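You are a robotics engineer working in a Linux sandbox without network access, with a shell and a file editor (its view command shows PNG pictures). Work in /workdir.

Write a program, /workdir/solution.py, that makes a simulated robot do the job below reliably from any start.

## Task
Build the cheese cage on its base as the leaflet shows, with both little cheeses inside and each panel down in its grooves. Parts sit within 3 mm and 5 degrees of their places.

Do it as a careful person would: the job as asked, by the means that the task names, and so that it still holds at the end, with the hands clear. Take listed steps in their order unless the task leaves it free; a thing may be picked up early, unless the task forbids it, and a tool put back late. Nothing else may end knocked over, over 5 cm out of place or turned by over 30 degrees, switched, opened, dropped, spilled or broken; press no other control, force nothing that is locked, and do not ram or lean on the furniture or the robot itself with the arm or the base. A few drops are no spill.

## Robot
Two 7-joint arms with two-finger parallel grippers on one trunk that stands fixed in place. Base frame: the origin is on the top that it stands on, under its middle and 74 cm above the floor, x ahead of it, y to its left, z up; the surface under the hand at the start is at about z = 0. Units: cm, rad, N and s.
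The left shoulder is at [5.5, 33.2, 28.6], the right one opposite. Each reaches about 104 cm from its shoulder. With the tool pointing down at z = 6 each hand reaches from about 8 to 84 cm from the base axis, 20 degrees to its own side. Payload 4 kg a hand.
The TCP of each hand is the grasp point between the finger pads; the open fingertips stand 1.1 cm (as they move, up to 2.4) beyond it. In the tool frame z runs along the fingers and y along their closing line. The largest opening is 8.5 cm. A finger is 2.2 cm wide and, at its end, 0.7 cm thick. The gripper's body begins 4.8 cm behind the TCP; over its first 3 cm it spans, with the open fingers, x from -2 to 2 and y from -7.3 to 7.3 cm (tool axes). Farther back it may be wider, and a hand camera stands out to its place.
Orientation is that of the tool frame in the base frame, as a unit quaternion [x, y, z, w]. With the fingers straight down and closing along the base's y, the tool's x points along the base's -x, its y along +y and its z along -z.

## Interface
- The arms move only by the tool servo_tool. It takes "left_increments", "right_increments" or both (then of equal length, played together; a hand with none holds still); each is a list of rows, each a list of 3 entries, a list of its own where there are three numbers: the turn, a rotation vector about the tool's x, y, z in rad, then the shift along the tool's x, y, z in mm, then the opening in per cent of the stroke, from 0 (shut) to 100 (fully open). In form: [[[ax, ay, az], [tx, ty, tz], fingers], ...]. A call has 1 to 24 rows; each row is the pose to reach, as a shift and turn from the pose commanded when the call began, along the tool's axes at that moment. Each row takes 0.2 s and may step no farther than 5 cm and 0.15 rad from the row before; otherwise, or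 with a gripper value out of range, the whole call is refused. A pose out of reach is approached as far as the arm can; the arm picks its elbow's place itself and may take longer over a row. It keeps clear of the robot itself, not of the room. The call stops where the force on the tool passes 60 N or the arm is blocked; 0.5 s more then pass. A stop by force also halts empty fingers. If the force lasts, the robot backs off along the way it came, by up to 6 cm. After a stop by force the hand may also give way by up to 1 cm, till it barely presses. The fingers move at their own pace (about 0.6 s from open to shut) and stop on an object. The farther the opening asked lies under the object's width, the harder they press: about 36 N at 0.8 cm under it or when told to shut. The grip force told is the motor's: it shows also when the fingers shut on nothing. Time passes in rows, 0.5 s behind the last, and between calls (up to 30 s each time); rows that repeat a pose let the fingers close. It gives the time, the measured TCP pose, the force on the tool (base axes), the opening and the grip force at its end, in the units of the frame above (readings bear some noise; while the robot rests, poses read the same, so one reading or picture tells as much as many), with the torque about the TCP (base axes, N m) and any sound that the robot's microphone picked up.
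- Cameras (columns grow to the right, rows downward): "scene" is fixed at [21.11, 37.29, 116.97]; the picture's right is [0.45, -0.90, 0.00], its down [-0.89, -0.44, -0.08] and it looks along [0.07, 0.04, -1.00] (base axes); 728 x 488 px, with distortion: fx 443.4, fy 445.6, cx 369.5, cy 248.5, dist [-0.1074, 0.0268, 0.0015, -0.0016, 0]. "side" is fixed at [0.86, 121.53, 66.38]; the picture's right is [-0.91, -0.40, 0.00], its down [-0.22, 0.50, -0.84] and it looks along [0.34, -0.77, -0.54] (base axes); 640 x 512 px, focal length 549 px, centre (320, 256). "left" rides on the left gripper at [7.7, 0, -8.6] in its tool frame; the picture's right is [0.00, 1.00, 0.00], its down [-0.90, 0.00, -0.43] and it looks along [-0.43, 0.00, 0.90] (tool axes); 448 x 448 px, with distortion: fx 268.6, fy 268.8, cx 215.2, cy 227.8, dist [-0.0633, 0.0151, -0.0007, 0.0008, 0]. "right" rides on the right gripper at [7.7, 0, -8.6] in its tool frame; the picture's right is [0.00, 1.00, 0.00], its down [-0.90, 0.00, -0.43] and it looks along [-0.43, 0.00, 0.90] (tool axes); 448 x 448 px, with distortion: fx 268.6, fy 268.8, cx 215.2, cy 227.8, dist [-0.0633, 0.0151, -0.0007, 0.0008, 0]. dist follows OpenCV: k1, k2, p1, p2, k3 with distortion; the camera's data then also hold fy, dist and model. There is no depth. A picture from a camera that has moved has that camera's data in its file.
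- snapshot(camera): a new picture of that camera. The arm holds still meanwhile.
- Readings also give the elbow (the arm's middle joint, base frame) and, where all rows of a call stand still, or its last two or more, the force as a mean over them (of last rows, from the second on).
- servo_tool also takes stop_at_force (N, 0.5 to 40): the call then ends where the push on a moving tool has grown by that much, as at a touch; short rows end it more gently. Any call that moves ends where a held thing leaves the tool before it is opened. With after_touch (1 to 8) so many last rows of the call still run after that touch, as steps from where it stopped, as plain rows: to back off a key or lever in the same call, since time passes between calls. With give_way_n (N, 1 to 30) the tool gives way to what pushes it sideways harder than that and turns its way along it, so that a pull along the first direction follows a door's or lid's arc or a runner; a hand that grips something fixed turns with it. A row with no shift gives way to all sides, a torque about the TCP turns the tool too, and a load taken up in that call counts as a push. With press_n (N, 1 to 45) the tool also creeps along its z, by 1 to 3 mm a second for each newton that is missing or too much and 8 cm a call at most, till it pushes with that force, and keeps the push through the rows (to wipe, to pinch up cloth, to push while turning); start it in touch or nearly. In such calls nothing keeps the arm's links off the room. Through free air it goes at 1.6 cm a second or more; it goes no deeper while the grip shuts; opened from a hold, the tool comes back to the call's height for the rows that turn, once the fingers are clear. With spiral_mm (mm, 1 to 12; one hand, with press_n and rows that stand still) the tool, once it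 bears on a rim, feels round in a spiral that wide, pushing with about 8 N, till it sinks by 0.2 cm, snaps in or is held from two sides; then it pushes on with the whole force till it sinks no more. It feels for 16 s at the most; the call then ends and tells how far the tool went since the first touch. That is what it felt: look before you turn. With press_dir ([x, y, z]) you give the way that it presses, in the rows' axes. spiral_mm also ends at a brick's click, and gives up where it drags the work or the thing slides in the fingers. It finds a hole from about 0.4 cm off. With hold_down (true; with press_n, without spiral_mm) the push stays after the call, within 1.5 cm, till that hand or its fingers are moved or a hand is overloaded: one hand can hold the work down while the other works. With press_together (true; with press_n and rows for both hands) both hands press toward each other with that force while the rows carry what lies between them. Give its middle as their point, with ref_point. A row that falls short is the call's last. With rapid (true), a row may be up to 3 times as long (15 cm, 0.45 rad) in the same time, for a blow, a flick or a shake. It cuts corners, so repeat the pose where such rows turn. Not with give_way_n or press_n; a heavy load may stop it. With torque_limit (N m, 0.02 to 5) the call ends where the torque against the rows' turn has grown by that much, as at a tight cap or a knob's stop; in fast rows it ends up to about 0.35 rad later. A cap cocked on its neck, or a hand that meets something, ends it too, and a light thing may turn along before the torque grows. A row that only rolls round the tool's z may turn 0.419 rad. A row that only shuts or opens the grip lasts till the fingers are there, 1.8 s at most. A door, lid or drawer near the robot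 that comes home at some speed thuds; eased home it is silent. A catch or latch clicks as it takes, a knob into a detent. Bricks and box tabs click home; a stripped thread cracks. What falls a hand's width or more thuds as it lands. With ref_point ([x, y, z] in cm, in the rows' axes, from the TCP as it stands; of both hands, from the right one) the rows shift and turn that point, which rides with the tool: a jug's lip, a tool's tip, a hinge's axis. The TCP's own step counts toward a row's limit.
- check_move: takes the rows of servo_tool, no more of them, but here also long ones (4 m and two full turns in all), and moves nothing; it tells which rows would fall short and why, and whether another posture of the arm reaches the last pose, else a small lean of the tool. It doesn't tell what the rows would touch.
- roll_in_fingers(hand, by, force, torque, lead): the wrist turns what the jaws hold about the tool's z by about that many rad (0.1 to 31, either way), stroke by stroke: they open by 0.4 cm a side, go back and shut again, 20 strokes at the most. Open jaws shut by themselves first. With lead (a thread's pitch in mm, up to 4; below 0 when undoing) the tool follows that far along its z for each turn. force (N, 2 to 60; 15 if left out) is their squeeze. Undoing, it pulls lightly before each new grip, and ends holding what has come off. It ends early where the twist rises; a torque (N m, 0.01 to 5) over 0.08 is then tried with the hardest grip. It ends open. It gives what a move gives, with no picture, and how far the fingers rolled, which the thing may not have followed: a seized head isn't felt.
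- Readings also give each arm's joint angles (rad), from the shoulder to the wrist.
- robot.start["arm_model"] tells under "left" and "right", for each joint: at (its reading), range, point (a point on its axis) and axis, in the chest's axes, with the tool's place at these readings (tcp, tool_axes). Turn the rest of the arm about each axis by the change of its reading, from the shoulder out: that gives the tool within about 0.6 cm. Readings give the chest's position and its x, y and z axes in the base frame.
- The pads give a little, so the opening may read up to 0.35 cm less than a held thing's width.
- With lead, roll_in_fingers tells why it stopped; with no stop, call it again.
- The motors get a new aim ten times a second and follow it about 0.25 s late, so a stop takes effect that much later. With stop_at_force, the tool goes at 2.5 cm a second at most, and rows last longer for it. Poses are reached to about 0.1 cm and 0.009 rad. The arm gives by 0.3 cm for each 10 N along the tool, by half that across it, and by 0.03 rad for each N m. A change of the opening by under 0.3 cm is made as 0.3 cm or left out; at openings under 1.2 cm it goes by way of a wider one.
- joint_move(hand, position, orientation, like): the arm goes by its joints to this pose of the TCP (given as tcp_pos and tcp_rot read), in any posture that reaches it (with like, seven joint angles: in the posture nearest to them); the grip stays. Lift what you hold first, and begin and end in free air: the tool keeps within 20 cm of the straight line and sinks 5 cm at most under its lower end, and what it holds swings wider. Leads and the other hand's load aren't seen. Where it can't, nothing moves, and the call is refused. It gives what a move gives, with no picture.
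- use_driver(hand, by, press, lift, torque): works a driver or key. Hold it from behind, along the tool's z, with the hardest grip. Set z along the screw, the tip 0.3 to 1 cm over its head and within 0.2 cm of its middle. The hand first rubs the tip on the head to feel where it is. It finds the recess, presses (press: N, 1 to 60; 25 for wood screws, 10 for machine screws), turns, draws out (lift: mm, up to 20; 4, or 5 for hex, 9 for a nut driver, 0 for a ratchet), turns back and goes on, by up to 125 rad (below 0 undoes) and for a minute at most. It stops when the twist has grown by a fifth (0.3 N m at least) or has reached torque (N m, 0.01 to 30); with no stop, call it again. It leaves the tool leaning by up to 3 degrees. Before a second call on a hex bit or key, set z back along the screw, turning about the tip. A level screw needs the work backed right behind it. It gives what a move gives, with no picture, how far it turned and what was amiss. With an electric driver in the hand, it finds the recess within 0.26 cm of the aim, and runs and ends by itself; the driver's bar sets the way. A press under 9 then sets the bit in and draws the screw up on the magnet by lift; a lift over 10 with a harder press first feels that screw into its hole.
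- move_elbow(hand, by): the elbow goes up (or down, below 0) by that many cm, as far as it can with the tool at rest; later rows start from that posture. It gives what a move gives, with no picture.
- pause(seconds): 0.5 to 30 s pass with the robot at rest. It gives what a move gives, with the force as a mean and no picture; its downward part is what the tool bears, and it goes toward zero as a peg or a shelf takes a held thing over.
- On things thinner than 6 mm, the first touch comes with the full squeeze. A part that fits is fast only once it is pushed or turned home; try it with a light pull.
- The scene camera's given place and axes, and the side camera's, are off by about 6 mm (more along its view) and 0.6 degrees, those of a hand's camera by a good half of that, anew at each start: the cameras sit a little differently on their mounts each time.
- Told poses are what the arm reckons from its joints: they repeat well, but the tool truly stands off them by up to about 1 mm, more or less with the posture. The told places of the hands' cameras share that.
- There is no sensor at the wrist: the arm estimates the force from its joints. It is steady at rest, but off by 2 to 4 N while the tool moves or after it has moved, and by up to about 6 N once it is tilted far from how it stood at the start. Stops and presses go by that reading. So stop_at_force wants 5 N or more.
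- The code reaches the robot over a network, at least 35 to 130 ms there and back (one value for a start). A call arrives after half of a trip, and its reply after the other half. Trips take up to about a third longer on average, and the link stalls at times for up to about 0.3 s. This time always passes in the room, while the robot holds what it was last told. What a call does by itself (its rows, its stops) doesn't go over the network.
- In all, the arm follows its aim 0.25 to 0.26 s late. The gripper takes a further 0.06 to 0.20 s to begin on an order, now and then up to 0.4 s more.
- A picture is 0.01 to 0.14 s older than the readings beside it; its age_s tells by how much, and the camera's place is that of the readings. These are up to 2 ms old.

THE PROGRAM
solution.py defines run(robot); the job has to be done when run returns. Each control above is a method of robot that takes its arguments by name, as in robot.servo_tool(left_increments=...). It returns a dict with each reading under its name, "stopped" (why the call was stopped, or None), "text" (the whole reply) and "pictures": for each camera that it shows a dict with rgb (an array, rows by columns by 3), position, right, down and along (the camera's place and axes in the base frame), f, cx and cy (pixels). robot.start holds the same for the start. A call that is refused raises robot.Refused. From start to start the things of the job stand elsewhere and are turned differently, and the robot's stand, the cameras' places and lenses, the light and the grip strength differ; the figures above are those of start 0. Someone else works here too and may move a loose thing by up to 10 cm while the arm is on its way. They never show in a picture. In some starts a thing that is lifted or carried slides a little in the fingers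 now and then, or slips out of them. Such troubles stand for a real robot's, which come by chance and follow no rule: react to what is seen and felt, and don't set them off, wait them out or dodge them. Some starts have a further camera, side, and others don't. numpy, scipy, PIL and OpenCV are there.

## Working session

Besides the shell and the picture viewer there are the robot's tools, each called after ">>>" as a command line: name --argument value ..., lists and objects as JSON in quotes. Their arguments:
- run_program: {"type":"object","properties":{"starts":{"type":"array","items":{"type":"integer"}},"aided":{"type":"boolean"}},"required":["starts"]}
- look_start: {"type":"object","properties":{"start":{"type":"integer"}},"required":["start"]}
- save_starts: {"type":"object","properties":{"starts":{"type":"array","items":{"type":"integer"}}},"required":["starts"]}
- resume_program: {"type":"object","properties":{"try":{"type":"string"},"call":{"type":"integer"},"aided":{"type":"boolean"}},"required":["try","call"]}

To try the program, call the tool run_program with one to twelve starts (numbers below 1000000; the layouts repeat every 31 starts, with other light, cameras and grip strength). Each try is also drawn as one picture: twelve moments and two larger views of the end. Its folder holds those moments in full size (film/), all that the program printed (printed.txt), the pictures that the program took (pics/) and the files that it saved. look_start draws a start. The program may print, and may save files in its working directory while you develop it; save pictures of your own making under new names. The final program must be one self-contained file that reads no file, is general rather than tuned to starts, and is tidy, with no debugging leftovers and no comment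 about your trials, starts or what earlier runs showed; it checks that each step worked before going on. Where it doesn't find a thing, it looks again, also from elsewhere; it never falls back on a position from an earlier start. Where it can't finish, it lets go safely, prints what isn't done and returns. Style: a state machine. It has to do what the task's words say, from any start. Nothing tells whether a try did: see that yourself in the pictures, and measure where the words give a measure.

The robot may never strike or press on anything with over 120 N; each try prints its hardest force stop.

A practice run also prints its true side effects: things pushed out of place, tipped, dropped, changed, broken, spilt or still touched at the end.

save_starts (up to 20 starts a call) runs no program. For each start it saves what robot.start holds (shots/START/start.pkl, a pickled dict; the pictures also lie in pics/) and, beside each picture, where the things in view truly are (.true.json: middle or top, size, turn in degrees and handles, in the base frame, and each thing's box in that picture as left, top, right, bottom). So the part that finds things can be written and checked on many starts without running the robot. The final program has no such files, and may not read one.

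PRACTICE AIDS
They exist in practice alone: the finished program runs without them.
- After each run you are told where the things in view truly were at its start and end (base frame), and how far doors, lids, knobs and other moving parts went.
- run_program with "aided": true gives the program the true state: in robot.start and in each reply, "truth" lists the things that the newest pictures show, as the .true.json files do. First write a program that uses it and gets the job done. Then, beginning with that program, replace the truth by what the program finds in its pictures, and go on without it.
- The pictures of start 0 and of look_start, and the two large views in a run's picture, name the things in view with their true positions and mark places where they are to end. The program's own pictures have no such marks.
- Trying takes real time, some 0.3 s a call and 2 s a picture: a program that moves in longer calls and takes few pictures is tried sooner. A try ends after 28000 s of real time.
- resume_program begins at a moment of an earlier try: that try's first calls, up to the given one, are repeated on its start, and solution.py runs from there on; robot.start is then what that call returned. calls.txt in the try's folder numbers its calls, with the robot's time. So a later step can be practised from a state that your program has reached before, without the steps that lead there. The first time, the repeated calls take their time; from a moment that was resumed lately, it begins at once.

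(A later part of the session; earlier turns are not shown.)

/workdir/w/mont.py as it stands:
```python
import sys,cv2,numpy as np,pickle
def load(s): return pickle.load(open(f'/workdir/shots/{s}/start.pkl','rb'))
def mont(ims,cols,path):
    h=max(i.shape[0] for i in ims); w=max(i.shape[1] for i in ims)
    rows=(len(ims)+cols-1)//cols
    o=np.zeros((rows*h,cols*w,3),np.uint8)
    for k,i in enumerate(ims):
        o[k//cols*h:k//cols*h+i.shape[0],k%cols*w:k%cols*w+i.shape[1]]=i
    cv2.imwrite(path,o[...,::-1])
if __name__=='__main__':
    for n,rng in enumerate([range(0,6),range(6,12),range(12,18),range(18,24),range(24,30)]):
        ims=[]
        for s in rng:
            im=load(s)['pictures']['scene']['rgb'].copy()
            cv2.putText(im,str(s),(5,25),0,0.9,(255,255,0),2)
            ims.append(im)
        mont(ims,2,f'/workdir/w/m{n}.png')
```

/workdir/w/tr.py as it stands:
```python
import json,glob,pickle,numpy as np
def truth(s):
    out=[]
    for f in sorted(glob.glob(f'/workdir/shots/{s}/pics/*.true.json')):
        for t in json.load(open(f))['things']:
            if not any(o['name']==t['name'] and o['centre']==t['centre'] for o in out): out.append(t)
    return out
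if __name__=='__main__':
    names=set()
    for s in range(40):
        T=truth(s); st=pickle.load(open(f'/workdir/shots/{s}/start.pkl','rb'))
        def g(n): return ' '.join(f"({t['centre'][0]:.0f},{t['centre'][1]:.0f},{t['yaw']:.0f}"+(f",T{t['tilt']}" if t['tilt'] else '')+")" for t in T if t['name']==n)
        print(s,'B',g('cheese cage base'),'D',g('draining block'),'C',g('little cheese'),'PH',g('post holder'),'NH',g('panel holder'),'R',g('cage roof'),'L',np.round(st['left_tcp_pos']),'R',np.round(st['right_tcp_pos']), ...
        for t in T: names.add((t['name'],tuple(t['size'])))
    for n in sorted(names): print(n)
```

```bash
cd /workdir/w; cat src/70_job*
```

```text
# ----------------------------------------------------------------------------- the job

CARRY_HEIGHT = 15.5
STAND_OFF = 9.0
HOVER = 2.8
SEATED = (0.1, 0.1, 0.03, 0.004, 0.004, 0.03)
PATIENCE = 8
NUDGES = [(0, 0), (0, 0), (0, 0.15), (0, -0.15), (0.15, 0), (-0.15, 0), (0, 0.28), (0, -0.28)]
# Where the hands look from: the arm's turn outward and the wrist's bend; the second set is for a second look.
OUTLOOKS = [[(1.25, 1.55), (0.8, 1.0), (0.2, 1.6), (0.0, 1.0), (-0.8, 1.55), (-0.65, 0.9)],
            [(1.6, 1.25), (0.7, 1.4), (0.4, 1.15), (-0.3, 1.3), (-0.3, 0.8), (-1.1, 1.3)]]


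class Kind:
    """How one kind of part is held and where it goes.

    width: what the jaws shut on; spare: how much wider they open; depth: how far below the part's top they reach;
    yaws, lean: the tool's turns about the part's axis, and its most about the closing line;
    asides: how far off the part's axis the pads may hold it; turns: the part's own turns that look alike;
    flips: whether it looks alike upside down; engage: how far it sinks into its place;
    ups: which of its axes may point up when it is laid down for another grip.
    """

    def __init__(self, name, shape, places, engage, width, spare, depth, yaws, lean, turns,
                 asides=(), flips=False, ups=()):
        self.name, self.shape, self.places, self.engage = name, shape, places, engage
        self.width, self.depth, self.turns = width, depth, turn(Z, np.array(turns))
        self.taking, self.putting = (width, min(width + spare, OPEN)), (width, width + 1)
        body = shape.solids[0].middle
        self.ends = shift(body) @ turn(X, HALVES[:1 + (shape is not ROOF)]) @ shift(-body)
        self.flips = self.ends[:1 + flips]
        rests = [turn(Z, yaw) @ lie @ shift(-shape.middle) for up in ups for yaw in (0, math.pi / 4)
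                 for lie in SQUARE_TURNS if lie[2, :3] @ up > 0.5]
        self.rests = [raised(rest, -move(rest, shape.corners)[:, 2].min()) for rest in rests]
        leans = 0.15 * np.arange(-round(lean / 0.15), round(lean / 0.15) + 1)
        yaw, lean, aside = (grid.ravel() for grid in np.meshgrid(yaws, leans, (0, *asides)))
        across, inset = 0.5 * np.sin(lean), min(0.6 * depth, 1.8) * np.cos(lean)
        lowest = inset * np.cos(lean) + (1.1 - np.abs(across)) * np.abs(np.sin(lean))
        height = shape.corners[:, 2].max() - depth + lowest
        # In the part's frame: the middles of the pads' hold with z down, and the tool's poses.
        self.pivots = turn(Z, yaw) @ shift(np.c_[aside, 0 * aside, height]) @ POINT_DOWN
        self.grips = self.pivots @ turn(Y, lean) @ shift(np.c_[across, 0 * lean, inset - tip_reach(width)])
        self.grip_costs = 2 * lean ** 2 + 0.3 * np.abs(aside) + 1.5 * (aside != 0)

    def seats(self, place):
        return self.places[place] @ self.turns


def panel_kind(name, shape, places, asides):
    return Kind(name, shape, places, engage=POST_TOP, width=0.6, spare=1.5, depth=2.6,
                yaws=HALVES, lean=1.05, turns=HALVES, asides=asides, flips=True)


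# In the leaflet's order.
KINDS = [
    Kind("draining block", BLOCK, [shift(0, 0, BASE_TOP)], engage=0.5, width=5.85, spare=2.0, depth=1.2,
         yaws=HALVES, lean=0.75, turns=HALVES, ups=(Z, X, -X)),
    Kind("cheese", CHEESE, [shift(x, 0, BASE_TOP + DISH_FLOOR) for x in (DISH_X, -DISH_X)], engage=0.8,
         width=4.8, spare=2.2, depth=1.45, yaws=ALL_ROUND, lean=1.2, turns=ALL_ROUND, flips=True, ups=(Z, -Z)),
    Kind("post", POST, [standing(a * SOCKET[0], b * SOCKET[1], yaw, BASE_TOP)
                        for (a, b), yaw in zip(((-1, -1), (1, -1), (1, 1), (-1, 1)), QUARTERS)], engage=TENON,
         width=2.6, spare=1.5, depth=3.7, yaws=QUARTERS, lean=1.35, turns=[0], asides=(0.9, -0.9),
         ups=(X, Y, -X, -Y)),
    panel_kind("long panel", LONG_PANEL, [shift(0, y, BASE_TOP) for y in (SOCKET[1], -SOCKET[1])], (2, -2, 4, -4)),
    panel_kind("short panel", SHORT_PANEL, [standing(x, 0, math.pi / 2, BASE_TOP) for x in (SOCKET[0], -SOCKET[0])],
               (2, -2)),
    Kind("roof", ROOF, [shift(0, 0, BASE_TOP + POST_TOP - ROOF_RIM)], engage=ROOF_RIM, width=2.6, spare=2.5, depth=2.0,
         yaws=ALL_ROUND, lean=0.6, turns=HALVES, ups=(Z,)),
]


def kind_of(thing):
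    return next((kind for kind in KINDS if kind.shape is thing.shape), None)


@dataclasses.dataclass
class Plan:
    """Which hand takes which part (which way up, in which grip, from which carrier and pose on it) to which place.

    With no place, the seat is a pose on the table where the part is laid down for another grip;
    with no pivot either, it is drawn there under the fingertips.
    """
    cost: float
    hand: Hand
    kind: Kind
    part: Thing
    origin: tuple
    grip: np.ndarray
    pivot: np.ndarray
    place: int
    seat: np.ndarray


def pick_run(shape, pose, grips):
    """The tool's poses for taking a part: standing off, gripping, lifted."""
    at = pose @ grips
    lift = CARRY_HEIGHT - move(pose, shape.corners)[:, 2].min()
    return np.stack([at @ shift(-STAND_OFF * Z), at, raised(at, max(lift, 3))], -3)


def place_run(kind, seats, grips):
    """The tool's poses for putting a part on a seat (given in the base frame): lifted, down."""
    at = seats @ grips
    return np.stack([raised(at, CARRY_HEIGHT - seats[..., 2, 3] - kind.shape.corners[:, 2].min()), at], -3)


class Job:
    """The state machine. Each state is a method that does a step, checks it and returns the next state."""

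    def __init__(self, robot):
        self.room = Room(robot)
        self.lost = kit()
        self.base = next(group[0] for group in self.lost if group[0].shape is BASE)
        self.filled = {}
        self.plan = self.hand = self.gauged_by = self.watcher = None
        self.calibrated, self.fallen, self.inspected = set(), {}, {}
        self.views, self.overviews, self.first_views, self.setbacks, self.false_leads = [], [], [], [], []
        self.troubles = self.misses = 0
        self.puts = collections.Counter()

    def run(self):
        state = self.survey
        while state:
            log(f"[{state.__name__}]", self.plan.kind.name if self.plan else "")
            try:
                state = state()
            except (Trouble, self.room.robot.Refused, ValueError) as trouble:
                print(f"{state.__name__}: {trouble}")
                self.troubles += 1
                state = self.recover if self.troubles <= PATIENCE + 3 else self.report

    # -- helpers

    @property
    def things(self):
        return self.room.things

    def lose(self, thing):
        """Forgets where the thing is, and so all that it carries."""
        group = group_of(thing, self.things)
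        self.room.things = [other for other in self.things if other not in group]
        thing.hand_to(None)
        thing.pivot = np.eye(4)
        self.lost.append(group)
        self.inspected.pop(thing, None)
        if thing is self.base:
            self.gauged_by = None

    def doubtful(self):
        """A fallen part that has been found but not looked at from near by, or None."""
        return next((part for part in self.fallen if part in self.things and part not in self.inspected), None)

    def outward(self, hand, azimuth, bend=None, roll=0.0):
        angles = tucked(azimuth * np.sign(hand.chain.shoulder[1]) * hand.chain.signs[0], roll)
        angles[5] = bend or angles[5]
        return angles

    def park(self, hand):
        goal = self.outward(hand, 1.75, roll=np.clip(hand.angles[6], -2.5, 2.5))
        if np.abs(goal - hand.angles).max() > 0.4:
            hand.travel(goal)

    def rise(self, hand, height):
        if hand.pose[2, 3] < height:
            hand.slide(raised(hand.aim, height - hand.aim[2, 3]))

    def look_round(self, outlooks):
        """Takes pictures of the whole table from high up, with one hand after the other."""
        for hand in sorted(self.room.hands, key=lambda hand: hand is not self.hand):
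            self.park(hand)
        self.overviews.append(self.room.overview())
        for hand in self.room.hands:
            for azimuth, bend in outlooks:
                hand.travel(self.outward(hand, azimuth, bend))
                self.views.append(hand.look())
                if hand.load:
                    self.views[-1].blockers.append(Thing("load", hand.load.shape, hand.load.pose))
            self.overviews.append(self.room.overview())
            self.park(hand)
        for hand in set(self.room.hands) - self.calibrated:
            share = find_seat([view for view in self.views if view.mount is hand.mount])
            log("  seat", hand.side, share)
            if share > 0.6:
                self.calibrated.add(hand)
        for mount in [hand.mount for hand in self.room.hands] + [self.room.scene_mount]:
            mount.learn_hue([view for view in self.views + self.overviews if view.mount is mount])
        if not self.first_views:
            find_scene_seat(self.overviews, Chart(self.views, []))
        return Chart(self.views, self.overviews)

    def seat(self, kind, place, part, seat):
        """Notes that the part sits in that place."""
        part.carrier, part.local, part.pivot = self.base, seat, np.eye(4)
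        self.filled[kind, place] = part
        self.fallen.pop(part, None)

    def may_centre(self, part):
        """Whether the part is the cheese at hand, which has play in its dish and can still be set down anew."""
        return part.shape is CHEESE and part is self.plan.part and self.puts[part] < 3

    def near_views(self, hand, part, count):
        """Pictures of a part from that many sides, with that hand; none if it can't get there."""
        self.park(self.room.other(hand))
        self.hand, views, size = hand, [], 1.5 * (part.shape.radius - CHEESE.radius)
        for _ in range(count):
            poses = facing(hand, part.middle, ALL_ROUND, np.arange(-1.2, 0.7, 0.2), np.add((17, 22, 28), size))
            eyes = (poses @ hand.mount.local)[:, :3, 3]
            sights = unit(eyes - part.middle)
            costs = 4 * (sights[:, 2] - 0.8) ** 2 + 0.06 * length(eyes - part.middle)
            for view in views:
                costs += 3 * count * np.maximum(sights @ unit(view.eye - part.middle) - 0.6, 0)
            posture = self.room.viewpoint(hand, [part], poses, costs)
            if posture is None:
                return []
            hand.travel(posture)
            views.append(hand.look())
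        return views

    def likely_poses(self, part, reach):
        """Where a fallen part is most apt to be, within that reach: in a place, or where it was taken from."""
        kind = kind_of(part)
        poses = [self.base.pose @ kind.places[place] for place in self.free_places(kind)]
        if self.plan and self.plan.part is part:
            carrier, local = self.plan.origin
            poses.append(carrier.pose @ local if carrier else local)
        return [pose for pose in poses if length((move(pose, part.shape.middle) - part.middle)[:2]) < reach]

    def find_fallen(self, part, chart, last_look):
        """Seeks a part all round where it was lost. If little shows at the last look, it may be under that spot."""
        if part.local is None or not (kind_of(part) and self.plan):
            return False
        part.local = lost_at = self.fallen.setdefault(part, part.local)
        leads = np.reshape(self.false_leads[len(self.false_leads) // 3 * 3:], (-1, 1, 3))
        if not len(leads) and any(chart.match(part, pose, self.things) > 0.72 for pose in self.likely_poses(part, 5)):
            return True
        part.local = lost_at

        def allowed(points):
            on_table = self.room.unseen.gaps(np.insert(points * (1, 1, 0), 3, 0, axis=-1)) > -2
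            return on_table & (length(points - leads) > 9).all(0)

        views = [view for view in chart.views if view.match(self.first_views)]
        centred, merits = Clues(views, part, self.things, self.first_views).hunt(32, allowed)
        log("  hunt", merits[:3], centred[0][:3, 3])
        under = part.middle.clip((-FAR, -FAR, 0), (FAR, FAR, 6))
        if merits[0] > 0.6 or not allowed(under[None])[0]:
            part.local = centred[0] @ shift(-part.shape.middle)
        elif last_look:
            part.local = shift(under - part.middle) @ part.local
        else:
            return False
        return True

    def view_of(self, hand, subjects, target, yaws, distances, pitches=np.arange(-0.3, 0.5, 0.15)):
        """Goes where the hand's camera shows the subjects well and takes a picture; None if it can't."""
        posture = self.room.viewpoint(hand, subjects, facing(hand, target, yaws, pitches, distances))
        if posture is None:
            return None
        hand.travel(posture)
        return hand.look()

    def rate(self, hand, runs, widths, ignore, touching=np.inf):
        """The costs of going through each run of poses, the second of which is at the work, and the postures."""
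        _, first, index = np.unique(runs.round(3).reshape(len(runs), -1) + 0.0, axis=0,
                                    return_index=True, return_inverse=True)
        runs = runs[first]
        costs = [self.room.crowding(runs[:, 0], hand_balls(OPEN) + (0, 0, 0, 0.8), ignore)]
        for end, share, width in itertools.product({0, runs.shape[1] - 1} - {1}, (0, 0.2, 0.45, 0.7), widths):
            poses = runs[:, 1] + share * (runs[:, end] - runs[:, 1])
            costs.append(self.room.crowding(poses, hand_balls(width) + (0, 0, 0, 0.7 * share), ignore))
        cost = np.minimum(np.max(costs, axis=0), touching)
        angles, clear = np.zeros(runs.shape[:2] + (7,)), np.isfinite(cost)
        if clear.any():
            angles[clear], strain = self.room.postures(hand, runs[clear], aside=True)
            cost[clear] += strain
        return cost[index.ravel()], angles[index.ravel()]

    def free_places(self, kind):
        return [place for place in range(len(kind.places)) if (kind, place) not in self.filled]

    def plans(self, kind, parts, ignore):
        """The best way for each hand to put each of the parts in each of the free places.

        The things to ignore may be gone by then: ways that they bar now only cost more.
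        """
        grips = kind.grips
        for hand in self.room.hands:
            puts = {}
            for place in self.free_places(kind):
                runs = place_run(kind, self.base.pose @ kind.seats(place)[:, None], grips[None]).reshape(-1, 2, 4, 4)
                put, angles = self.rate(hand, runs, kind.putting, ignore)
                puts[place] = put.reshape(-1, len(grips)), angles[:, 0].reshape(-1, len(grips), 7), runs[:, 1]
            for part, flip in itertools.product(parts, kind.flips):
                runs = pick_run(kind.shape, part.pose @ flip, grips)
                take, angles = self.rate(hand, runs, kind.taking, [part])
                take += kind.grip_costs + 0.06 * np.abs(angles[:, 0] - hand.angles).max(-1)
                take += 0.7 * (hand is not self.hand) - 0.5 * (self.inspected.get(part) is hand)
< truncated lines 299-523 >
...lan.origin[1])
        log("  plan", plan.hand.side, kind.name, where(plan.part), "cost", plan.cost, "lean", math.pi - tilt_of(plan.grip), "DETOUR" * (plan.place is None), "DRAG" * (plan.pivot is None))
        self.plan, self.hand, self.misses = plan, plan.hand, 0
        self.park(self.room.other(plan.hand))
        if plan.pivot is None:
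            return self.drag
        if self.gauged_by is not plan.hand and plan.place is not None:
            return self.gauge
        if kind.shape is CHEESE and self.inspected.get(plan.part) is not plan.hand:
            return self.inspect
        return self.approach

    def gauge(self):
        """Measures the base with the working hand, and checks the parts on it that are new or may have moved."""
        base, hand = self.base, self.hand
        unsure = {place: part for place, part in self.filled.items() if part not in self.inspected and not hand.load}
        view = self.view_of(hand, [base, *unsure.values()][:2], base.middle + 3 * Z, ALL_ROUND, (24, 28, 32))
        if view is None:
            raise Trouble("the base can't be seen from near by")
        base_share, count = follow_up(view, base, self.things, 1.2, 0.06)
        log("  gauged", (base_share, count))
        if count < 40 and hand.load:
            return self.put_back
        for place, part in unsure.items():
            seat = part.local
            turns = turn(Z, QUARTERS[:4 if part.shape is POST else 1])
            share, count = fit_best([view], part, self.things, seat @ turns, SEATED, favour=4)
            log("  seated", part.name, (share, count), apart(part.shape, seat, part.local))
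            sure, near = (0.72, 0.11) if self.may_centre(part) else (0.5, 1)
            if count > 20 and (share < sure or apart(part.shape, seat, part.local) > near):
                del self.filled[place]
                part.hand_to(None)
                self.fallen[part], self.gauged_by = part.local, None
                return self.inspect
            self.inspected[part] = hand
        if base_share < 0.6:
            self.lose(base)
            raise Trouble("the base is not where it was")
        self.gauged_by = hand
        return self.carry if hand.load else self.choose

    def inspect(self):
        """Finds from several sides how a cheese or a fallen part lies; the latter may also sit in a place."""
        doubtful, base = self.doubtful(), self.base
        part = doubtful or self.plan.part
        kind = kind_of(part)
        hands = sorted(self.room.hands, key=lambda hand: abs(length(hand.chain.shoulder - part.middle) - 50))
        tries = (self.near_views(hand, part, 3 if doubtful else 2) for hand in (hands if doubtful else [self.hand]))
        views = next(filter(None, tries), None)
        if views is None:
            raise Trouble(f"the {part.name} can't be seen from near by")
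        if length(part.middle - base.middle) < 15:
            pairs = list(itertools.product(views, group_of(base, self.things)))
            fit([(base, (0.1, 0.1, 0, 0, 0, 0.01))], pairs, self.things)
            self.gauged_by = None
        likely, lead = self.likely_poses(part, 12), part.middle
        if not (kind.shape is CHEESE and lie_of_cheese(views, part, self.things) > 0.6
                or lie_of_part(views, part, self.things, likely)):
            self.false_leads.append(lead)
            self.lose(part)
            raise Trouble(f"the {part.name} is not where it was")
        log("  lies", where(part))
        self.inspected[part], self.false_leads = self.hand, []
        if part in self.fallen:
            self.fallen[part] = part.local
        middle = shift(kind.shape.middle)
        for place in self.free_places(kind):
            for seat, flip in itertools.product(kind.seats(place), kind.flips):
                off = unscrew(inverse(base.pose @ seat @ middle) @ part.pose @ flip @ middle)
                if length(off[:3]) < 1 and length(off[3:]) < 0.2: log("  off", off, (base.pose[:3, :3] @ seat[:3, :3] @ off[:3]))
                if length(off[:3]) < (0.18 if self.may_centre(part) else 0.35) and length(off[3:]) < 0.2:
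                    self.seat(kind, place, part, seat)
        return self.choose

    def drag(self):
        """Presses the shut fingers on a part that is hemmed in, and draws it along the table."""
        plan, hand, part = self.plan, self.hand, self.plan.part
        touch, way = part.pose @ plan.grip, plan.seat[:3, 3] - part.pose[:3, 3]
        self.reach(np.array([raised(touch, 8), touch, shift(way) @ touch]))
        hand.set_fingers(0)
        if not hand.slide(raised(touch, 1.5), step=1, stop_at_force=10):
            raise Trouble(f"the fingers met something over the {plan.kind.name}")
        hand.slide(raised(touch, -1), step=0.2, stop_at_force=6)
        hand.slide(shift(way) @ hand.aim, step=0.5, press_n=10, press_dir=listed(-hand.aim[2, :3]))
        log("  dragged", way, hand.pose[:3, 3] - touch[:3, 3], hand.force, hand.stopped)
        hand.aim = hand.pose
        hand.slide(raised(hand.aim, 10), step=2)
        hand.set_fingers(OPEN)
        self.fallen[part] = part.local = shift(way / 2) @ part.local
        self.setbacks.append(plan)
        self.troubles += 1
        del self.inspected[part]
        return self.inspect if self.troubles <= PATIENCE else self.finish

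    def approach(self):
        """Stands off the part and measures it."""
        self.hand.opening = OPEN
        self.reach(pick_run(self.plan.kind.shape, self.plan.part.pose, self.plan.grip))
        return self.choose if self.sight_part(1.5, 0.1, 1) > 1.0 else self.grasp

    def grasp(self):
        plan, hand, part, kind = self.plan, self.hand, self.plan.part, self.plan.kind
        at = part.pose @ plan.grip
        hand.set_fingers(kind.taking[1])
        if not (hand.slide(at @ shift(0, 0, -kind.depth - 1.5), step=2) and hand.slide(at, step=0.5, stop_at_force=10)):
            raise Trouble(f"the fingers met something at the {kind.name}: {hand.stopped}")
        self.settle(at, np.zeros(3))
        if self.sight_part(0.6, 0.04, 6) > 0.5:
            hand.slide(at @ shift(0, 0, -kind.depth - 1.5), step=1)
            return self.choose
        hand.set_fingers(0)
        log("  shut", hand.width, hand.force, hand.stopped)
        if not self.holds():
            raise Trouble(f"the fingers missed the {kind.name}")
        plan.origin = (None, plan.seat) if plan.place is None else (part.carrier, part.local)
        off = unscrew(inverse(plan.pivot) @ plan.grip @ inverse(hand.pose) @ part.pose @ plan.pivot)
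        part.carrier, part.pivot = hand, plan.pivot
        part.local = inverse(plan.grip) @ plan.pivot @ screw(off * (1, 0, 1, 0, 1, 0)) @ inverse(plan.pivot)
        return self.lift

    def lift(self):
        hand, part = self.hand, self.plan.part
        height = CARRY_HEIGHT - move(part.pose, part.shape.corners)[:, 2].min()
        if hand.slide(raised(hand.aim, 2.5), step=0.6):
            hand.slide(raised(hand.aim, max(height - 2.5, 0)), step=2.5)
        log("  lifted", hand.width, hand.force, hand.stopped)
        self.sight_load(hand.look())
        return self.carry

    def carry(self):
        """Takes the part over a free place; over another than planned if that suits better as it is held now."""
        plan, hand, kind = self.plan, self.hand, self.plan.kind
        if plan.place is None:
            return self.put_back
        options = [(place, seat) for place in self.free_places(kind) for seat in kind.seats(place)]
        runs = place_run(kind, self.base.pose @ np.array([seat for _, seat in options]), inverse(plan.part.local))
        costs, _ = self.rate(hand, runs, kind.putting, [], touching=8)
        costs -= [4 * np.allclose(seat, plan.seat) for _, seat in options]
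        if not np.isfinite(costs.min()):
            return self.put_back
        plan.place, plan.seat = options[costs.argmin()]
        self.reach(runs[costs.argmin()])
        self.keep_hold()
        return self.align

    def align(self):
        """Just over the place, measures the part in the fingers and the base under it."""
        plan, hand, part, kind, base = self.plan, self.hand, self.plan.part, self.plan.kind, self.base
        for _ in range(3):
            hand.slide(self.goal(kind.engage + HOVER), step=1.5)
            view, before = hand.look(), base.local
            if self.watcher is None:
                self.sight_load(view)
            pairs = [(view, thing) for thing in group_of(base, self.things)]
            share, count = agreement(fit([(base, (0.1, 0.1, 0, 0, 0, 0.01))], pairs, self.things, (4, 3, 2)))
            if count > 40 and share < 0.65:
                base.local = before
                share, count = follow_up(view, base, self.things, 1.5, 0.1)
            log("  base", (share, count), unscrew(inverse(before) @ base.local)[[0, 1, 5]])
            if count > 40 and share < 0.45:
                self.lose(base)
                raise Trouble("the base is not where it was")
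            if count <= 40:
                self.gauged_by = None
            if apart(BASE, before, base.local) > 2:
                self.dismiss_watcher()
                self.rise(hand, self.goal(CARRY_HEIGHT)[2, 3] - plan.seat[2, 3])
                return self.gauge
            if apart(kind.shape, self.goal(kind.engage + HOVER) @ part.local, part.pose) < 0.7:
                break
        hard_to_see = kind.engage > 2 or (self.misses and kind.shape is POST)
        return self.witness if hard_to_see and self.watcher is None else self.engage

    def witness(self):
        """The other hand goes where it sees from the side how a tall part hangs over its place."""
        part, other = self.plan.part, self.room.other(self.hand)
        poses = facing(other, part.middle - 3 * Z, ALL_ROUND, np.arange(-1.0, 0.7, 0.2), (28, 36, 46, 58))
        sights = (poses @ other.mount.local)[:, :3, 3] - part.middle
        costs = 0.05 * length(sights) + 5 * (1 - np.abs(unit(sights) @ self.hand.pose[:3, 1]))
        posture = self.room.viewpoint(other, [part], poses, costs)
        if posture is not None:
            self.watcher = other
            other.travel(posture)
        return self.engage

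    def engage(self):
        """Sets the part's foot just over its place, and a panel's corners into the grooves."""
        hand, part, kind = self.hand, self.plan.part, self.plan.kind
        self.watch()
        for _ in range(3):
            if not hand.slide(self.goal(kind.engage + 0.5), step=0.6, stop_at_force=7):
                return self.back_off
            self.settle(self.goal(kind.engage + 0.5), move(part.local, kind.shape.corners[:, 2].min() * Z))
            if self.watch() < 0.1:
                break
        if kind.engage > 2:
            if not self.lower(kind.engage - 1, 0.12):
                return self.back_off
            if (self.watch() if self.watcher else self.sight_load(hand.look())) > 0.4:
                return self.back_off
        self.dismiss_watcher()
        return self.insert

    def insert(self):
        """Lowers the part gently until it rests. Fingers that rest on the block may leave a flat part higher."""
        kind = self.plan.kind
        if kind.engage < 2 or self.lower(0.4, 0.5):
            self.lower(-0.6, 0.11)
        log("  down", self.hand.pose[:3, 3] - self.goal(0)[:3, 3], self.hand.force, bool(self.hand.stopped), self.hand.width)
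        self.keep_hold()
        allowed = 0.75 if kind.engage < 1 and self.misses else 0.3
        return self.release if self.hand.pose[2, 3] - self.goal(0)[2, 3] < allowed else self.back_off

    def back_off(self):
        """Takes up again a part that did not go down."""
        hand, kind = self.hand, self.plan.kind
        self.keep_hold()
        log("  missed at", hand.pose[2, 3] - self.goal(0)[2, 3])
        hand.slide(raised(hand.aim, self.goal(kind.engage + HOVER)[2, 3] - hand.aim[2, 3]), step=1)
        self.misses += 1
        if self.misses >= len(NUDGES):
            return self.put_back
        return self.align if self.gauged_by or self.watcher or self.misses < 2 else self.gauge

    def release(self):
        plan = self.plan
        self.seat(plan.kind, plan.place, plan.part, plan.seat)
        self.inspected.pop(plan.part, None)
        self.let_go()
        self.troubles, self.setbacks = self.puts[plan.part], []
        for hand in self.room.hands:
            hand.barred = []
        self.puts[plan.part] += 1
        return self.gauge

    def put_back(self):
        """Sets the part down where it came from or where a detour has it, to be taken anew or left there."""
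        plan, hand, part = self.plan, self.hand, self.plan.part
        self.dismiss_watcher()
        carrier, local = plan.origin
        down = (carrier.pose @ local if carrier else local) @ inverse(part.local)
        self.rise(hand, hand.pose[2, 3] + CARRY_HEIGHT - move(part.pose, part.shape.corners)[:, 2].min())
        self.reach(np.array([raised(down, hand.pose[2, 3] - down[2, 3]), down]))
        if hand.slide(raised(down, 3), step=1, stop_at_force=7):
            self.settle(raised(down, 3), part.local[:3, 3])
            hand.slide(raised(hand.aim, -3.5), step=0.15, stop_at_force=7)
        part.carrier, part.local, part.pivot = carrier, local, np.eye(4)
        self.setbacks.append(plan)
        self.inspected.pop(part, None)
        self.troubles += 1
        if carrier is None:
            self.fallen[part] = local
        self.let_go()
        return self.choose

    def recover(self):
        """Gets the hand clear after a trouble, and finds again what is lost."""
        hand = self.hand
        if self.plan:
            self.setbacks.append(self.plan)
        if hand and hand.load and not self.holds():
            log("DROPPED", hand.load.name)
            self.fallen[hand.load] = hand.load.pose
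            self.lose(hand.load)
            self.inspected, self.gauged_by = {}, None
        if hand and hand.load:
            self.rise(hand, hand.pose[2, 3] + CARRY_HEIGHT - move(hand.load.pose, hand.load.shape.corners)[:, 2].min())
        elif hand:
            hand.set_fingers(min(hand.width + 1, OPEN))
            hand.slide(hand.aim @ shift(0, 0, -4), step=1)
            self.rise(hand, 18)
            hand.set_fingers(OPEN)
        self.dismiss_watcher()
        if self.troubles > PATIENCE:
            return self.put_back if hand and hand.load else self.finish
        return self.survey if self.lost else self.carry if hand and hand.load else self.choose

    def finish(self):
        for hand in sorted(self.room.hands, key=lambda hand: hand is not self.hand):
            self.park(hand)
        return self.report

    def report(self):
        missing = [kind.name for kind in KINDS for _ in self.free_places(kind)]
        print(f"Not in place: {', '.join(missing)}." if missing else "The cheese cage is built.")


def run(robot):
    Job(robot).run()
```

```bash
cd /workdir/w; ls; cat dev.py; cat mk.py; cat lg.sh; ls ../runs/063_start355/pics | tail -60
```

```text
__pycache__
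a.png
audit.py
b.png
bake.py
cases.py
cases2.py
cc.py
cheese.pkl
cheese2.pkl
chz.py
col.py
dev.py
dims.py
e.py
e1.py
e2.py
e3.py
e4.py
ed.py
ends.py
exp1.py
exp2.py
exp3.py
exp4.py
exp5.py
exp6.py
exp_common.py
expc.py
final_v5.py
final_v6.py
final_v7.py
final_v8.py
fing.pkl
fing2.pkl
fing3.pkl
hk1.py
hk2.py
hk2b.py
hk_pre.py
hook1.txt
hook2.txt
inside.py
kin.py
lg.sh
lib0.py
lint.py
m0.png
m1.png
m2.png
m3.png
m4.png
mem.txt
mk.py
mkexp.py
mkfinal.py
mkh.sh
mkx.py
mont.py
o0.txt
o1.txt
o2.txt
o_new.txt
o_old.txt
p1.py
p2.py
p3.py
pp.py
rect.py
res0.pkl
res1.pkl
show.py
src
src_v1
src_v2
src_v3
src_v4
src_v5
src_v6
src_v7
src_v8
sweep.py
t1.py
t10.py
t11.py
t12.py
t13.py
t14.py
t15.py
t16.py
t17.py
t18.py
t19.py
t2.py
t20.py
t21.py
t22.py
t23.py
t24.py
t25.py
t26.py
t27.py
t28.py
t29.py
t3.py
t30.py
t31.py
t32.py
t33.py
t34.py
t35.py
t36.py
t37.py
t38.py
t39.py
t4.py
t40.py
t41.py
t5.py
t50.py
t51.py
t52.py
t53.py
t54.py
t55.py
t56.py
t57.py
t58.py
t59.py
t6.py
t60.py
t61.py
t62.py
t63.py
t63b.py
t64.py
t65.py
t66.py
t7.py
t8.py
t9.py
tr.py
u1.py
u2.py
u3.py
u4.py
u5.py
undef.py
vs.py
x1.py
"""offline helpers"""
import sys,glob,json,pickle,os,types,numpy as np,cv2,math
sys.path.insert(0,'/workdir/w')
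from mont import mont,load
from tr import truth
np.set_printoptions(precision=3,suppress=True,linewidth=170)
def source(pat='[0-8]*.py'): return ''.join(open(f).read() for f in sorted(glob.glob('/workdir/w/src/'+pat)))
def module():
    t='/workdir/w/cc%d.tmp'%os.getpid(); f=open(t,'w'); f.write(source()); f.close(); os.replace(t,'/workdir/w/cc.py'); import cc; return cc
def true_things(C,T):
    S={'cheese cage base':(C.BASE,1.55),'grooved post':(C.POST,4.15),'draining block':(C.BLOCK,.9),'little cheese':(C.CHEESE,1.05),'long gauze panel':(C.LONG_PANEL,4.95),'short gauze panel':(C.SHORT_PANEL,4.95),'cage roof':(C.ROOF,2.65),'post holder':(C.POST_HOLDER,1.2),'panel holder':(C.PANEL_HOLDER,1.1)}
    out=[]
    for t in T:
        if t['name'] in S:
            s,z=S[t['name']]; c=t['centre']; out.append(C.Thing(t['name'],s,C.standing(c[0],c[1],math.radians(t['yaw']),(c[2]-z if c[2]-z>.3 else 0))))
    return out
def layout_truth(s):
    """truth of a layout, gathered over all saved starts with it"""
    out=[]
    for d in glob.glob('/workdir/shots/*'):
        k=int(os.path.basename(d))
        if k%31==s%31:
            for t in truth(k):
                if not any(o['name']==t['name'] and np.linalg.norm(np.subtract(o['centre'],t['centre']))<1 for o in out): out.append(t)
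    for holder,kids,z in (('post holder','grooved post',1.2),('panel holder','gauze panel',1.1)):
        k=[t for t in out if kids in t['name']]
        if not any(t['name']==holder for t in out) and len(k)==4:
            c=np.mean([t['centre'] for t in k],0); out.append(dict(name=holder,centre=[c[0],c[1],z],yaw=k[0]['yaw'],tilt=0))
    return out
def surveys():
    return sorted(glob.glob('/workdir/runs/01[01]_start*/out.pkl'),key=lambda p:int(p.split('start')[1].split('/')[0]))
def survey_truth(d):
    out=[]
    for s in d['shots']:
        for t in s['truth'] or []:
            if not any(o['name']==t['name'] and np.linalg.norm(np.subtract(o['centre'],t['centre']))<1 for o in out): out.append(t)
    for holder,kids,z in (('post holder','grooved post',1.2),('panel holder','gauze panel',1.1)):
        k=[t for t in out if kids in t['name']]
        if not any(t['name']==holder for t in out) and len(k)==4:
            c=np.mean([t['centre'] for t in k],0); out.append(dict(name=holder,centre=[c[0],c[1],z],yaw=k[0]['yaw'],tilt=0))
    return out
def survey_views(C,d,cams=('scene','left','right')):
    mounts=dict(mounts_of(C,d),scene=C.Mount(C.told_pose(d['start']['pictures']['scene']))); V=[]
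    chains=[C.Chain(d['start']['arm_model'][h],d['start']['chest position']) for h in ('left','right')]
    for s in d['shots']:
        if s['cam'] not in cams: continue
        k={'left':0,'right':1}.get(s['cam'])
        bl=[] if k is None else [C.Thing('g',C.hand_shape(8.5),s['poses'][k])]
        balls=[C.MAST]
        for j,ch in enumerate(chains):
            *links,tool=ch.balls(s['angles'][j]); balls+=links+[ch.column]+([] if j==k else [C.carry_balls(tool,C.hand_balls(8.5))])
        bl.append(C.Balls(np.vstack(balls)))
        v=C.View(s['pic'],np.eye(4) if k is None else s['poses'][k],mounts[s['cam']],bl); v.cam=s['cam']; v.shot=s; V.append(v)
    for c,m in mounts.items():
        vs=[v for v in V if v.cam==c]
        if vs: m.learn_hue(vs)
    return V,mounts
def shots(run):
    return pickle.load(open(f'/workdir/runs/{run}/out.pkl','rb'))
def NAMES(C): return {'cheese cage base': C.BASE, 'grooved post': C.POST, 'draining block': C.BLOCK, 'little cheese': C.CHEESE, 'long gauze panel': C.LONG_PANEL, 'short gauze panel': C.SHORT_PANEL, 'cage roof': C.ROOF, 'post holder': C.POST_HOLDER, 'panel holder': C.PANEL_HOLDER}
def mounts_of(C,d):
    """finger-calibrated mounts of a recorded run"""
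    if 'M' not in d:
        d['M']={}
        for k,cam in enumerate(('left','right')):
            st=d['start']; p=C.shift(st[cam+'_tcp_pos']); p[:3,:3]=C.Rotation.from_quat(st[cam+'_tcp_rot']).as_matrix()
            m=C.Mount(np.linalg.inv(p)@C.told_pose(st['pictures'][cam])); m.first=m.local
            V=[C.View(s['pic'],s['poses'][k],m,[C.Thing('g',C.hand_shape(8.5),s['poses'][k])]) for s in d['shots'] if s['cam']==cam][:6]
            if V: m.share=C.find_seat(V); m.learn_hue(V)
            d['M'][cam]=m
    return d['M']
def replay(C,d,n):
    """view and believed things at the snapshot with call number >= n"""
    s=next(s for s in d['shots'] if s['n']>=n and s['cam']!='scene'); k={'left':0,'right':1}.get(s['cam'])
    v=C.View(s['pic'],s['poses'][k],mounts_of(C,d)[s['cam']],[C.Thing('g',C.hand_shape(round(s['width'][k],1)),s['poses'][k])]); v.shot=s; v.tool=s['poses'][k]; v.width=s['width'][k]
    T=[]
    for name,kind,pose,held in s['things']:
        t=C.Thing(name,NAMES(C)[kind],pose); t.held=held; t.kind=kind; T.append(t)
    return v,T
def true_of(v,t):
    c=[o for o in v.shot['truth'] or [] if o['name']==t.kind]
    return min(c,key=lambda o:np.linalg.norm(t.middle-o['centre'])) if c else None
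class FakeRobot:
    class Refused(Exception): pass
    def __init__(self,d): self.start=d['start']
def job_at(C,d,n):
    """a Job with the beliefs of the snapshot at call >= n (no clutter)"""
    job=C.Job(FakeRobot(d)); v,T=replay(C,d,n); s=v.shot; job.lost=[]
    for k,h in enumerate(job.room.hands):
        h.pose=h.aim=s['poses'][k]; h.angles=s['angles'][k]; h.width=h.opening=s['width'][k]; h.mount=mounts_of(C,d)[h.side]
    job.room.things=T; job.base=next(t for t in T if t.shape is C.BASE); job.hand=job.room.hands[s['cam']=='right']
    for t in T:
        if t.held: t.hand_to(min(job.room.hands,key=lambda h:np.linalg.norm(h.pose[:3,3]-t.middle)))
    job.room.unseen=job.room.clutter
    return job,v
def state_at(C,run,n):
    """the pickled job of a run at the last state entry with call <= n; (state name, job, data)"""
    import io
    d=shots(run); n=max(k for k in d['states'] if k<=n); name,data=d['states'][n]
    CONST={**{('shape',k):s for k,s in NAMES(C).items()},**{('kind',k.name):k for k in C.KINDS}}
    class U(pickle.Unpickler):
        def persistent_load(self,k): return getattr(C,k[1]) if k[0]=='class' else FakeRobot(d) if k[0]=='robot' else d['big'][k[1]] if k[0]=='big' else CONST[tuple(k)]
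    job=U(io.BytesIO(data)).load()
    for k,v in vars(C.Job(FakeRobot(d))).items(): vars(job).setdefault(k,v)
    for h in job.room.hands: vars(h).setdefault('barred',[])
    return name,job,d
from dev import *
open('/workdir/solution.py','w').write(source()+open('exp4.py').read()+'\n'+'\n'.join(sys.argv[1:])+'\n')
#!/bin/bash
# lg.sh RUN FROM_CALL TO_CALL
awk -v a=${2:-0} -v b=${3:-9999} '/^\[/{c=$NF} c>=a && c<=b && !/options/ {sub(/^ +/," "); sub(/ call /," "); printf "%s%s", (substr($0,1,1)=="[" && $0 !~ /^\[(release|verify|lift|grasp|insert)/) ? "\n" : " ", substr($0,1,150)} END{print ""}' /workdir/runs/$1/log.txt
480_right.json
480_right.png
483_right.json
483_right.png
487_right.json
487_right.png
491_right.json
491_right.png
495_right.json
495_right.png
499_left.json
499_left.png
501_left.json
501_left.png
504_left.json
504_left.png
514_right.json
514_right.png
518_right.json
518_right.png
522_right.json
522_right.png
526_right.json
526_right.png
534_scene.json
534_scene.png
536_left.json
536_left.png
538_left.json
538_left.png
540_left.json
540_left.png
542_left.json
542_left.png
544_left.json
544_left.png
546_left.json
546_left.png
547_scene.json
547_scene.png
551_right.json
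551_right.png
553_right.json
553_right.png
555_right.json
555_right.png
557_right.json
557_right.png
559_right.json
559_right.png
561_right.json
561_right.png
562_scene.json
562_scene.png
567_right.json
567_right.png
569_right.json
569_right.png
571_right.json
571_right.png
```

```bash
cd /workdir/w; sed -n 296,526p src/70_job*
```

```text
                take, angles = self.rate(hand, runs, kind.taking, [part])
                take += kind.grip_costs + 0.06 * np.abs(angles[:, 0] - hand.angles).max(-1)
                take += 0.7 * (hand is not self.hand) - 0.5 * (self.inspected.get(part) is hand)
                take += self.distrust(hand, part, grips)
                rated = [thing for thing in self.things if thing is part or thing not in ignore]
                for place, (put, put_angles, downs) in puts.items():
                    cost = take + put + 0.1 * np.abs(put_angles - angles[:, 2]).max(-1)
                    able = np.isfinite(cost)
                    cost[able] += self.room.crowding(downs[able.ravel()], hand_balls(kind.width), rated).clip(0, 15)
                    s, g = np.unravel_index(cost.argmin(), cost.shape)
                    if np.isfinite(cost[s, g]):
                        yield Plan(cost[s, g], hand, kind, part, (part.carrier, part.local @ flip),
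                                   grips[g], kind.pivots[g], place, kind.seats(place)[s])

    def detour(self, kind, part):
        """A plan to lay a part down so that it can be taken to its place, as it can't from where it lies; or None."""
        rests = [shift(spot) @ rest for spot in self.room.free_spots(self.base.middle) for rest in kind.rests]
        ways = {}
        for hand, end in itertools.product(self.room.hands, kind.ends) if rests else ():
            grips = end @ kind.grips
            take, _ = self.rate(hand, pick_run(kind.shape, part.pose, grips), kind.taking, [part])
            take += self.distrust(hand, part, grips) + 0.2 * kind.grip_costs
            for g in [g for g in np.argsort(take)[:12:2] if np.isfinite(take[g])]:
                put, _ = self.rate(hand, place_run(kind, np.array(rests), grips[g]), kind.putting, [part])
                for k in np.flatnonzero(np.isfinite(put)):
                    plan = Plan(take[g] + put[k], hand, kind, part, (part.carrier, part.local),
                                grips[g], end @ kind.pivots[g], None, rests[k])
                    ways[k] = min(ways.get(k, plan), plan, key=lambda plan: plan.cost)
        laid = {Thing(part.name, part.shape, plan.seat): plan
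                for plan in sorted(ways.values(), key=lambda plan: plan.cost)[:24]}
        onward = min(self.plans(kind, laid, [part]), key=lambda plan: plan.cost + laid[plan.part].cost, default=None)
        return onward and laid[onward.part]

    def taking_cost(self, kind, part, pose):
        """The least cost of taking the part from that pose; 15 if it is hard or impossible."""
        runs = pick_run(kind.shape, pose, (kind.ends[:, None] @ kind.grips).reshape(-1, 4, 4))
        return min(self.rate(hand, runs, kind.taking, [part])[0].min(initial=15) for hand in self.room.hands)

    def rescue(self, kind, part):
        """A plan to draw a part that the fingers can't get round to where they can, or into the open; or None."""
        axis = part.shape.size * np.eye(3)[part.shape.size.argmax()]
        spots = move(part.pose, part.shape.middle + np.outer((0, 0.25, -0.25), axis))
        tops = np.array([spot + 20 * Z * (1 - part.hit(spot + 20 * Z, spot[None])) for spot in spots])
        spot, yaw, lean, cant = (grid.ravel() for grid in
                                 np.meshgrid(range(3), ALL_ROUND, np.arange(-0.9, 1, 0.3), (0, 0.45, -0.45)))
        touches = shift(tops[spot]) @ turn(Z, yaw) @ POINT_DOWN @ turn(Y, lean) @ turn(X, cant)
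        touches = touches @ shift(-tip_reach(0) * Z)
        grips, effort = inverse(part.pose) @ touches, 2 * lean ** 2 + 4 * cant ** 2 + (spot > 0)
        ways, gains = self.room.ways_out(part)
        merits = 0.3 * gains + self.taking_cost(kind, part, part.pose)
        merits -= [self.taking_cost(kind, part, shift(way) @ part.pose) for way in ways]
        best = None
        for k in np.argsort(-merits):
            if merits[k] < 0.15 or best and -merits[k] > best.cost - 1:
                break
            for hand in self.room.hands:
                runs = np.stack([raised(touches, 8), touches, shift(ways[k]) @ touches], 1)
                costs = self.rate(hand, runs, [0], [part])[0] + self.distrust(hand, part, grips) + effort - merits[k]
                if costs.min() < (best.cost if best else np.inf):
                    best = Plan(costs.min(), hand, kind, part, (None, part.local),
                                grips[costs.argmin()], None, None, shift(ways[k]) @ part.pose)
        return best

    def distrust(self, hand, part, grips):
        """An extra cost for grips like those that have failed since a part was last put in place."""
        return sum(3 * (np.einsum("kij,ij->k", grips[:, :3, :3], failed.grip[:3, :3]) > 2.85)
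                   for failed in self.setbacks if failed.hand is hand and failed.part is part)

    def reach(self, run):
        """Goes to the first pose of a run, in a posture that suits all of it."""
        angles, cost = self.room.postures(self.hand, run[None], self.hand.width)
        if not np.isfinite(cost[0]):
            raise Trouble(f"the {self.hand.side} hand can't reach there")
        self.hand.travel(angles[0, 0])
        self.hand.slide(run[0])

    def settle(self, goal, point):
        """Corrects the aim until a point that rides with the tool truly is where the goal has it."""
        for _ in range(4):
            miss = move(goal, point) - move(self.hand.pose, point)
            if length(miss[:2]) < 0.04:
                break
            self.hand.follow([shift(0.8 * miss) @ self.hand.aim])

    def holds(self):
        """Whether the fingers stand as far apart as the part is wide."""
        return -min(0.65, self.plan.kind.width / 2) < self.hand.width - self.plan.kind.width < 0.35

    def keep_hold(self):
        if not self.holds():
            raise Trouble(f"the {self.plan.kind.name} has left the fingers")

    def sight_part(self, reach, swing, favour):
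        """Measures the part to be taken, and its holder. Tells how far it is from where it was thought to be."""
        part, view = self.plan.part, self.hand.look()
        before, holder = part.pose, part.carrier or part
        share, count = follow_up(view, holder, self.things, reach, swing)
        log("  sight", (share, count))
        if count > 10 and share < 0.45:
            self.lose(holder)
            raise Trouble(f"the {holder.name} is not where it was")
        if part.carrier:
            if part.shape is POST:
                poses, play = part.local @ turn(Z, QUARTERS), (0.1, 0.1, 0, 0, 0, 0.02)
            else:
                poses, play = part.local @ turn(X, np.array([0, 0.06, -0.06])), (0.2, 0.05, 0, 0.02, 0, 0.02)
            share, count = fit_best([view], part, self.things, poses, play, favour)
            log("  part", (share, count))
            if count > 25 and share < 0.42:
                self.lose(part)
                raise Trouble(f"a {part.name} is not in its holder")
        log("  at", where(part), "off", apart(part.shape, before, part.pose))
        return apart(part.shape, before, part.pose)

    def sight_load(self, view):
        """Measures the part in the fingers. Tells how far it has slid there."""
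        part = self.plan.part
        self.keep_hold()
        before = part.local
        measure_held(view, part, self.things)
        log("  held", self.hand.width, unscrew(inverse(inverse(self.plan.grip) @ part.pivot) @ part.local @ part.pivot)[[0, 2, 4, 5]],
            "slid", apart(part.shape, before, part.local))
        return apart(part.shape, before, part.local)

    def watch(self):
        """Measures from the other hand how the part hangs over the base. Tells how far that is from the belief."""
        if self.watcher is None:
            return 0
        part, base, view = self.plan.part, self.base, self.watcher.look()
        self.keep_hold()
        before, seated = part.local, base.local
        pairs = [(view, thing) for thing in group_of(base, self.things)]
        fit([(base, (0.2, 0.2, 0.2, 0.003, 0.003, 0.003))], pairs, self.things)
        view.carried, base.local = seated @ inverse(base.local) @ view.carried, seated
        search(view, [part], self.things, spread_out(x=(0.9, 0.3), z=(2.1, 0.3), turn_y=(0.6, 0.025)))
        share, count = agreement(fit([(part, (0.3, 0.03, 0.3, 0.002, 0.1, 0.002))], [(view, part)], self.things))
        moved = unscrew(inverse(before @ part.pivot) @ part.local @ part.pivot) * (share > 0.55 and count > 15)
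        part.local = before @ part.pivot @ screw(moved * (1, 0, 1, 0, 1, 0)) @ inverse(part.pivot)
        log("  watch", (share, count), moved[[0, 1, 2, 4]], apart(part.shape, before, part.local))
        return apart(part.shape, before, part.local)

    def dismiss_watcher(self):
        watcher, self.watcher = self.watcher, None
        if watcher:
            self.park(watcher)

    def goal(self, height):
        """The tool's pose that holds the part that high over its seat; a little aside after misses."""
        nudge = shift(*NUDGES[self.misses % len(NUDGES)], 0)
        return raised(self.base.pose @ self.plan.seat @ nudge, height) @ inverse(self.plan.part.local)

    def lower(self, height, step):
        """Goes straight down to that height over the seat. Tells whether nothing was in the way."""
        drop = self.hand.aim[2, 3] - self.goal(height)[2, 3]
        return self.hand.slide(raised(self.hand.aim, -drop), step, stop_at_force=7)

    def let_go(self):
        """Opens the fingers and takes them up and away from the part."""
        hand, kind = self.hand, self.plan.kind
        hand.set_fingers(kind.putting[1])
        hand.slide(raised(hand.aim, kind.depth + 1), step=1)
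        hand.opening = OPEN
        hand.slide(raised(hand.aim, 5))

    # -- states

    def survey(self):
        """Finds what is lost, checks that the rest is still in its place, and notes the clutter."""
        if self.hand is None:
            for hand in self.room.hands:
                self.rise(hand, 42)
        self.views, self.overviews = [], []
        for outlooks in OUTLOOKS:
            chart = self.look_round(outlooks)
            for thing in [thing for thing in self.things if thing.carrier is None]:
                was = thing.local
                share = chart.match(thing, was, self.things)
                log("  still", thing.name, share, length(thing.local[:3, 3] - was[:3, 3]))
                if share < 0.55:
                    self.lose(thing)
                elif length(thing.local[:3, 3] - was[:3, 3]) < 1:
                    thing.local = was
            for group in sorted(self.lost, key=lambda group: FINDING_ORDER.index(group[0].shape)):
                if chart.find(group, self.things) or self.find_fallen(group[0], chart, outlooks is OUTLOOKS[-1]):
                    self.lost.remove(group)
                    self.things.extend(group)
            self.room.note_clutter(chart)
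            if not self.lost:
                break
        self.first_views = self.first_views or self.views + self.overviews
        self.views, self.overviews = [], []
        if self.base not in self.things:
            raise Trouble("the base is not to be seen")
        return self.carry if self.hand and self.hand.load else self.choose

    def choose(self):
        """Plans the next step of the leaflet: fallen parts first, and none that another place needs more."""
        kind = next((kind for kind in KINDS if self.free_places(kind)), None)
        if kind is None or self.troubles > PATIENCE:
            return self.finish
        if self.doubtful():
            return self.inspect
        parts = [part for part in self.things if part.shape is kind.shape and part not in self.filled.values()]
        if not parts:
            raise Trouble(f"no {kind.name} is to be seen")
        plans = sorted(self.plans(kind, parts, parts), key=lambda plan: plan.cost)
        costs = np.full((len(parts), len(kind.places)), 100.0)
        for plan in plans[::-1]:
            costs[parts.index(plan.part), plan.place] = plan.cost

        def urgency(plan):
            rest = np.delete(np.delete(costs, parts.index(plan.part), 0), plan.place, 1)
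            return 20 * (plan.part in self.fallen) - 2 * plan.cost - rest[linear_sum_assignment(rest)].sum()

        stuck = [part for part, row in zip(parts, costs) if row.min() == 100 and (part in self.fallen or not plans)]
        for part in stuck:
            if part.carrier is None and part not in self.fallen:
                self.fallen[part] = part.local
                self.inspected.pop(part, None)
                return self.inspect
        ways = (self.detour(kind, part) or part in self.fallen and self.rescue(kind, part) for part in stuck)
        plan = next(filter(None, ways), max(plans, key=urgency, default=None))
        if plan is None:
            for part in set(stuck) & set(self.fallen):
                self.false_leads.append(part.middle)
                self.lose(part)
            raise Trouble(f"there is no way to put a {kind.name} in place")
        plan.part.place(plan.origin[1])
        log("  plan", plan.hand.side, kind.name, where(plan.part), "cost", plan.cost, "lean", math.pi - tilt_of(plan.grip), "DETOUR" * (plan.place is None), "DRAG" * (plan.pivot is None))
        self.plan, self.hand, self.misses = plan, plan.hand, 0
        self.park(self.room.other(plan.hand))
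```

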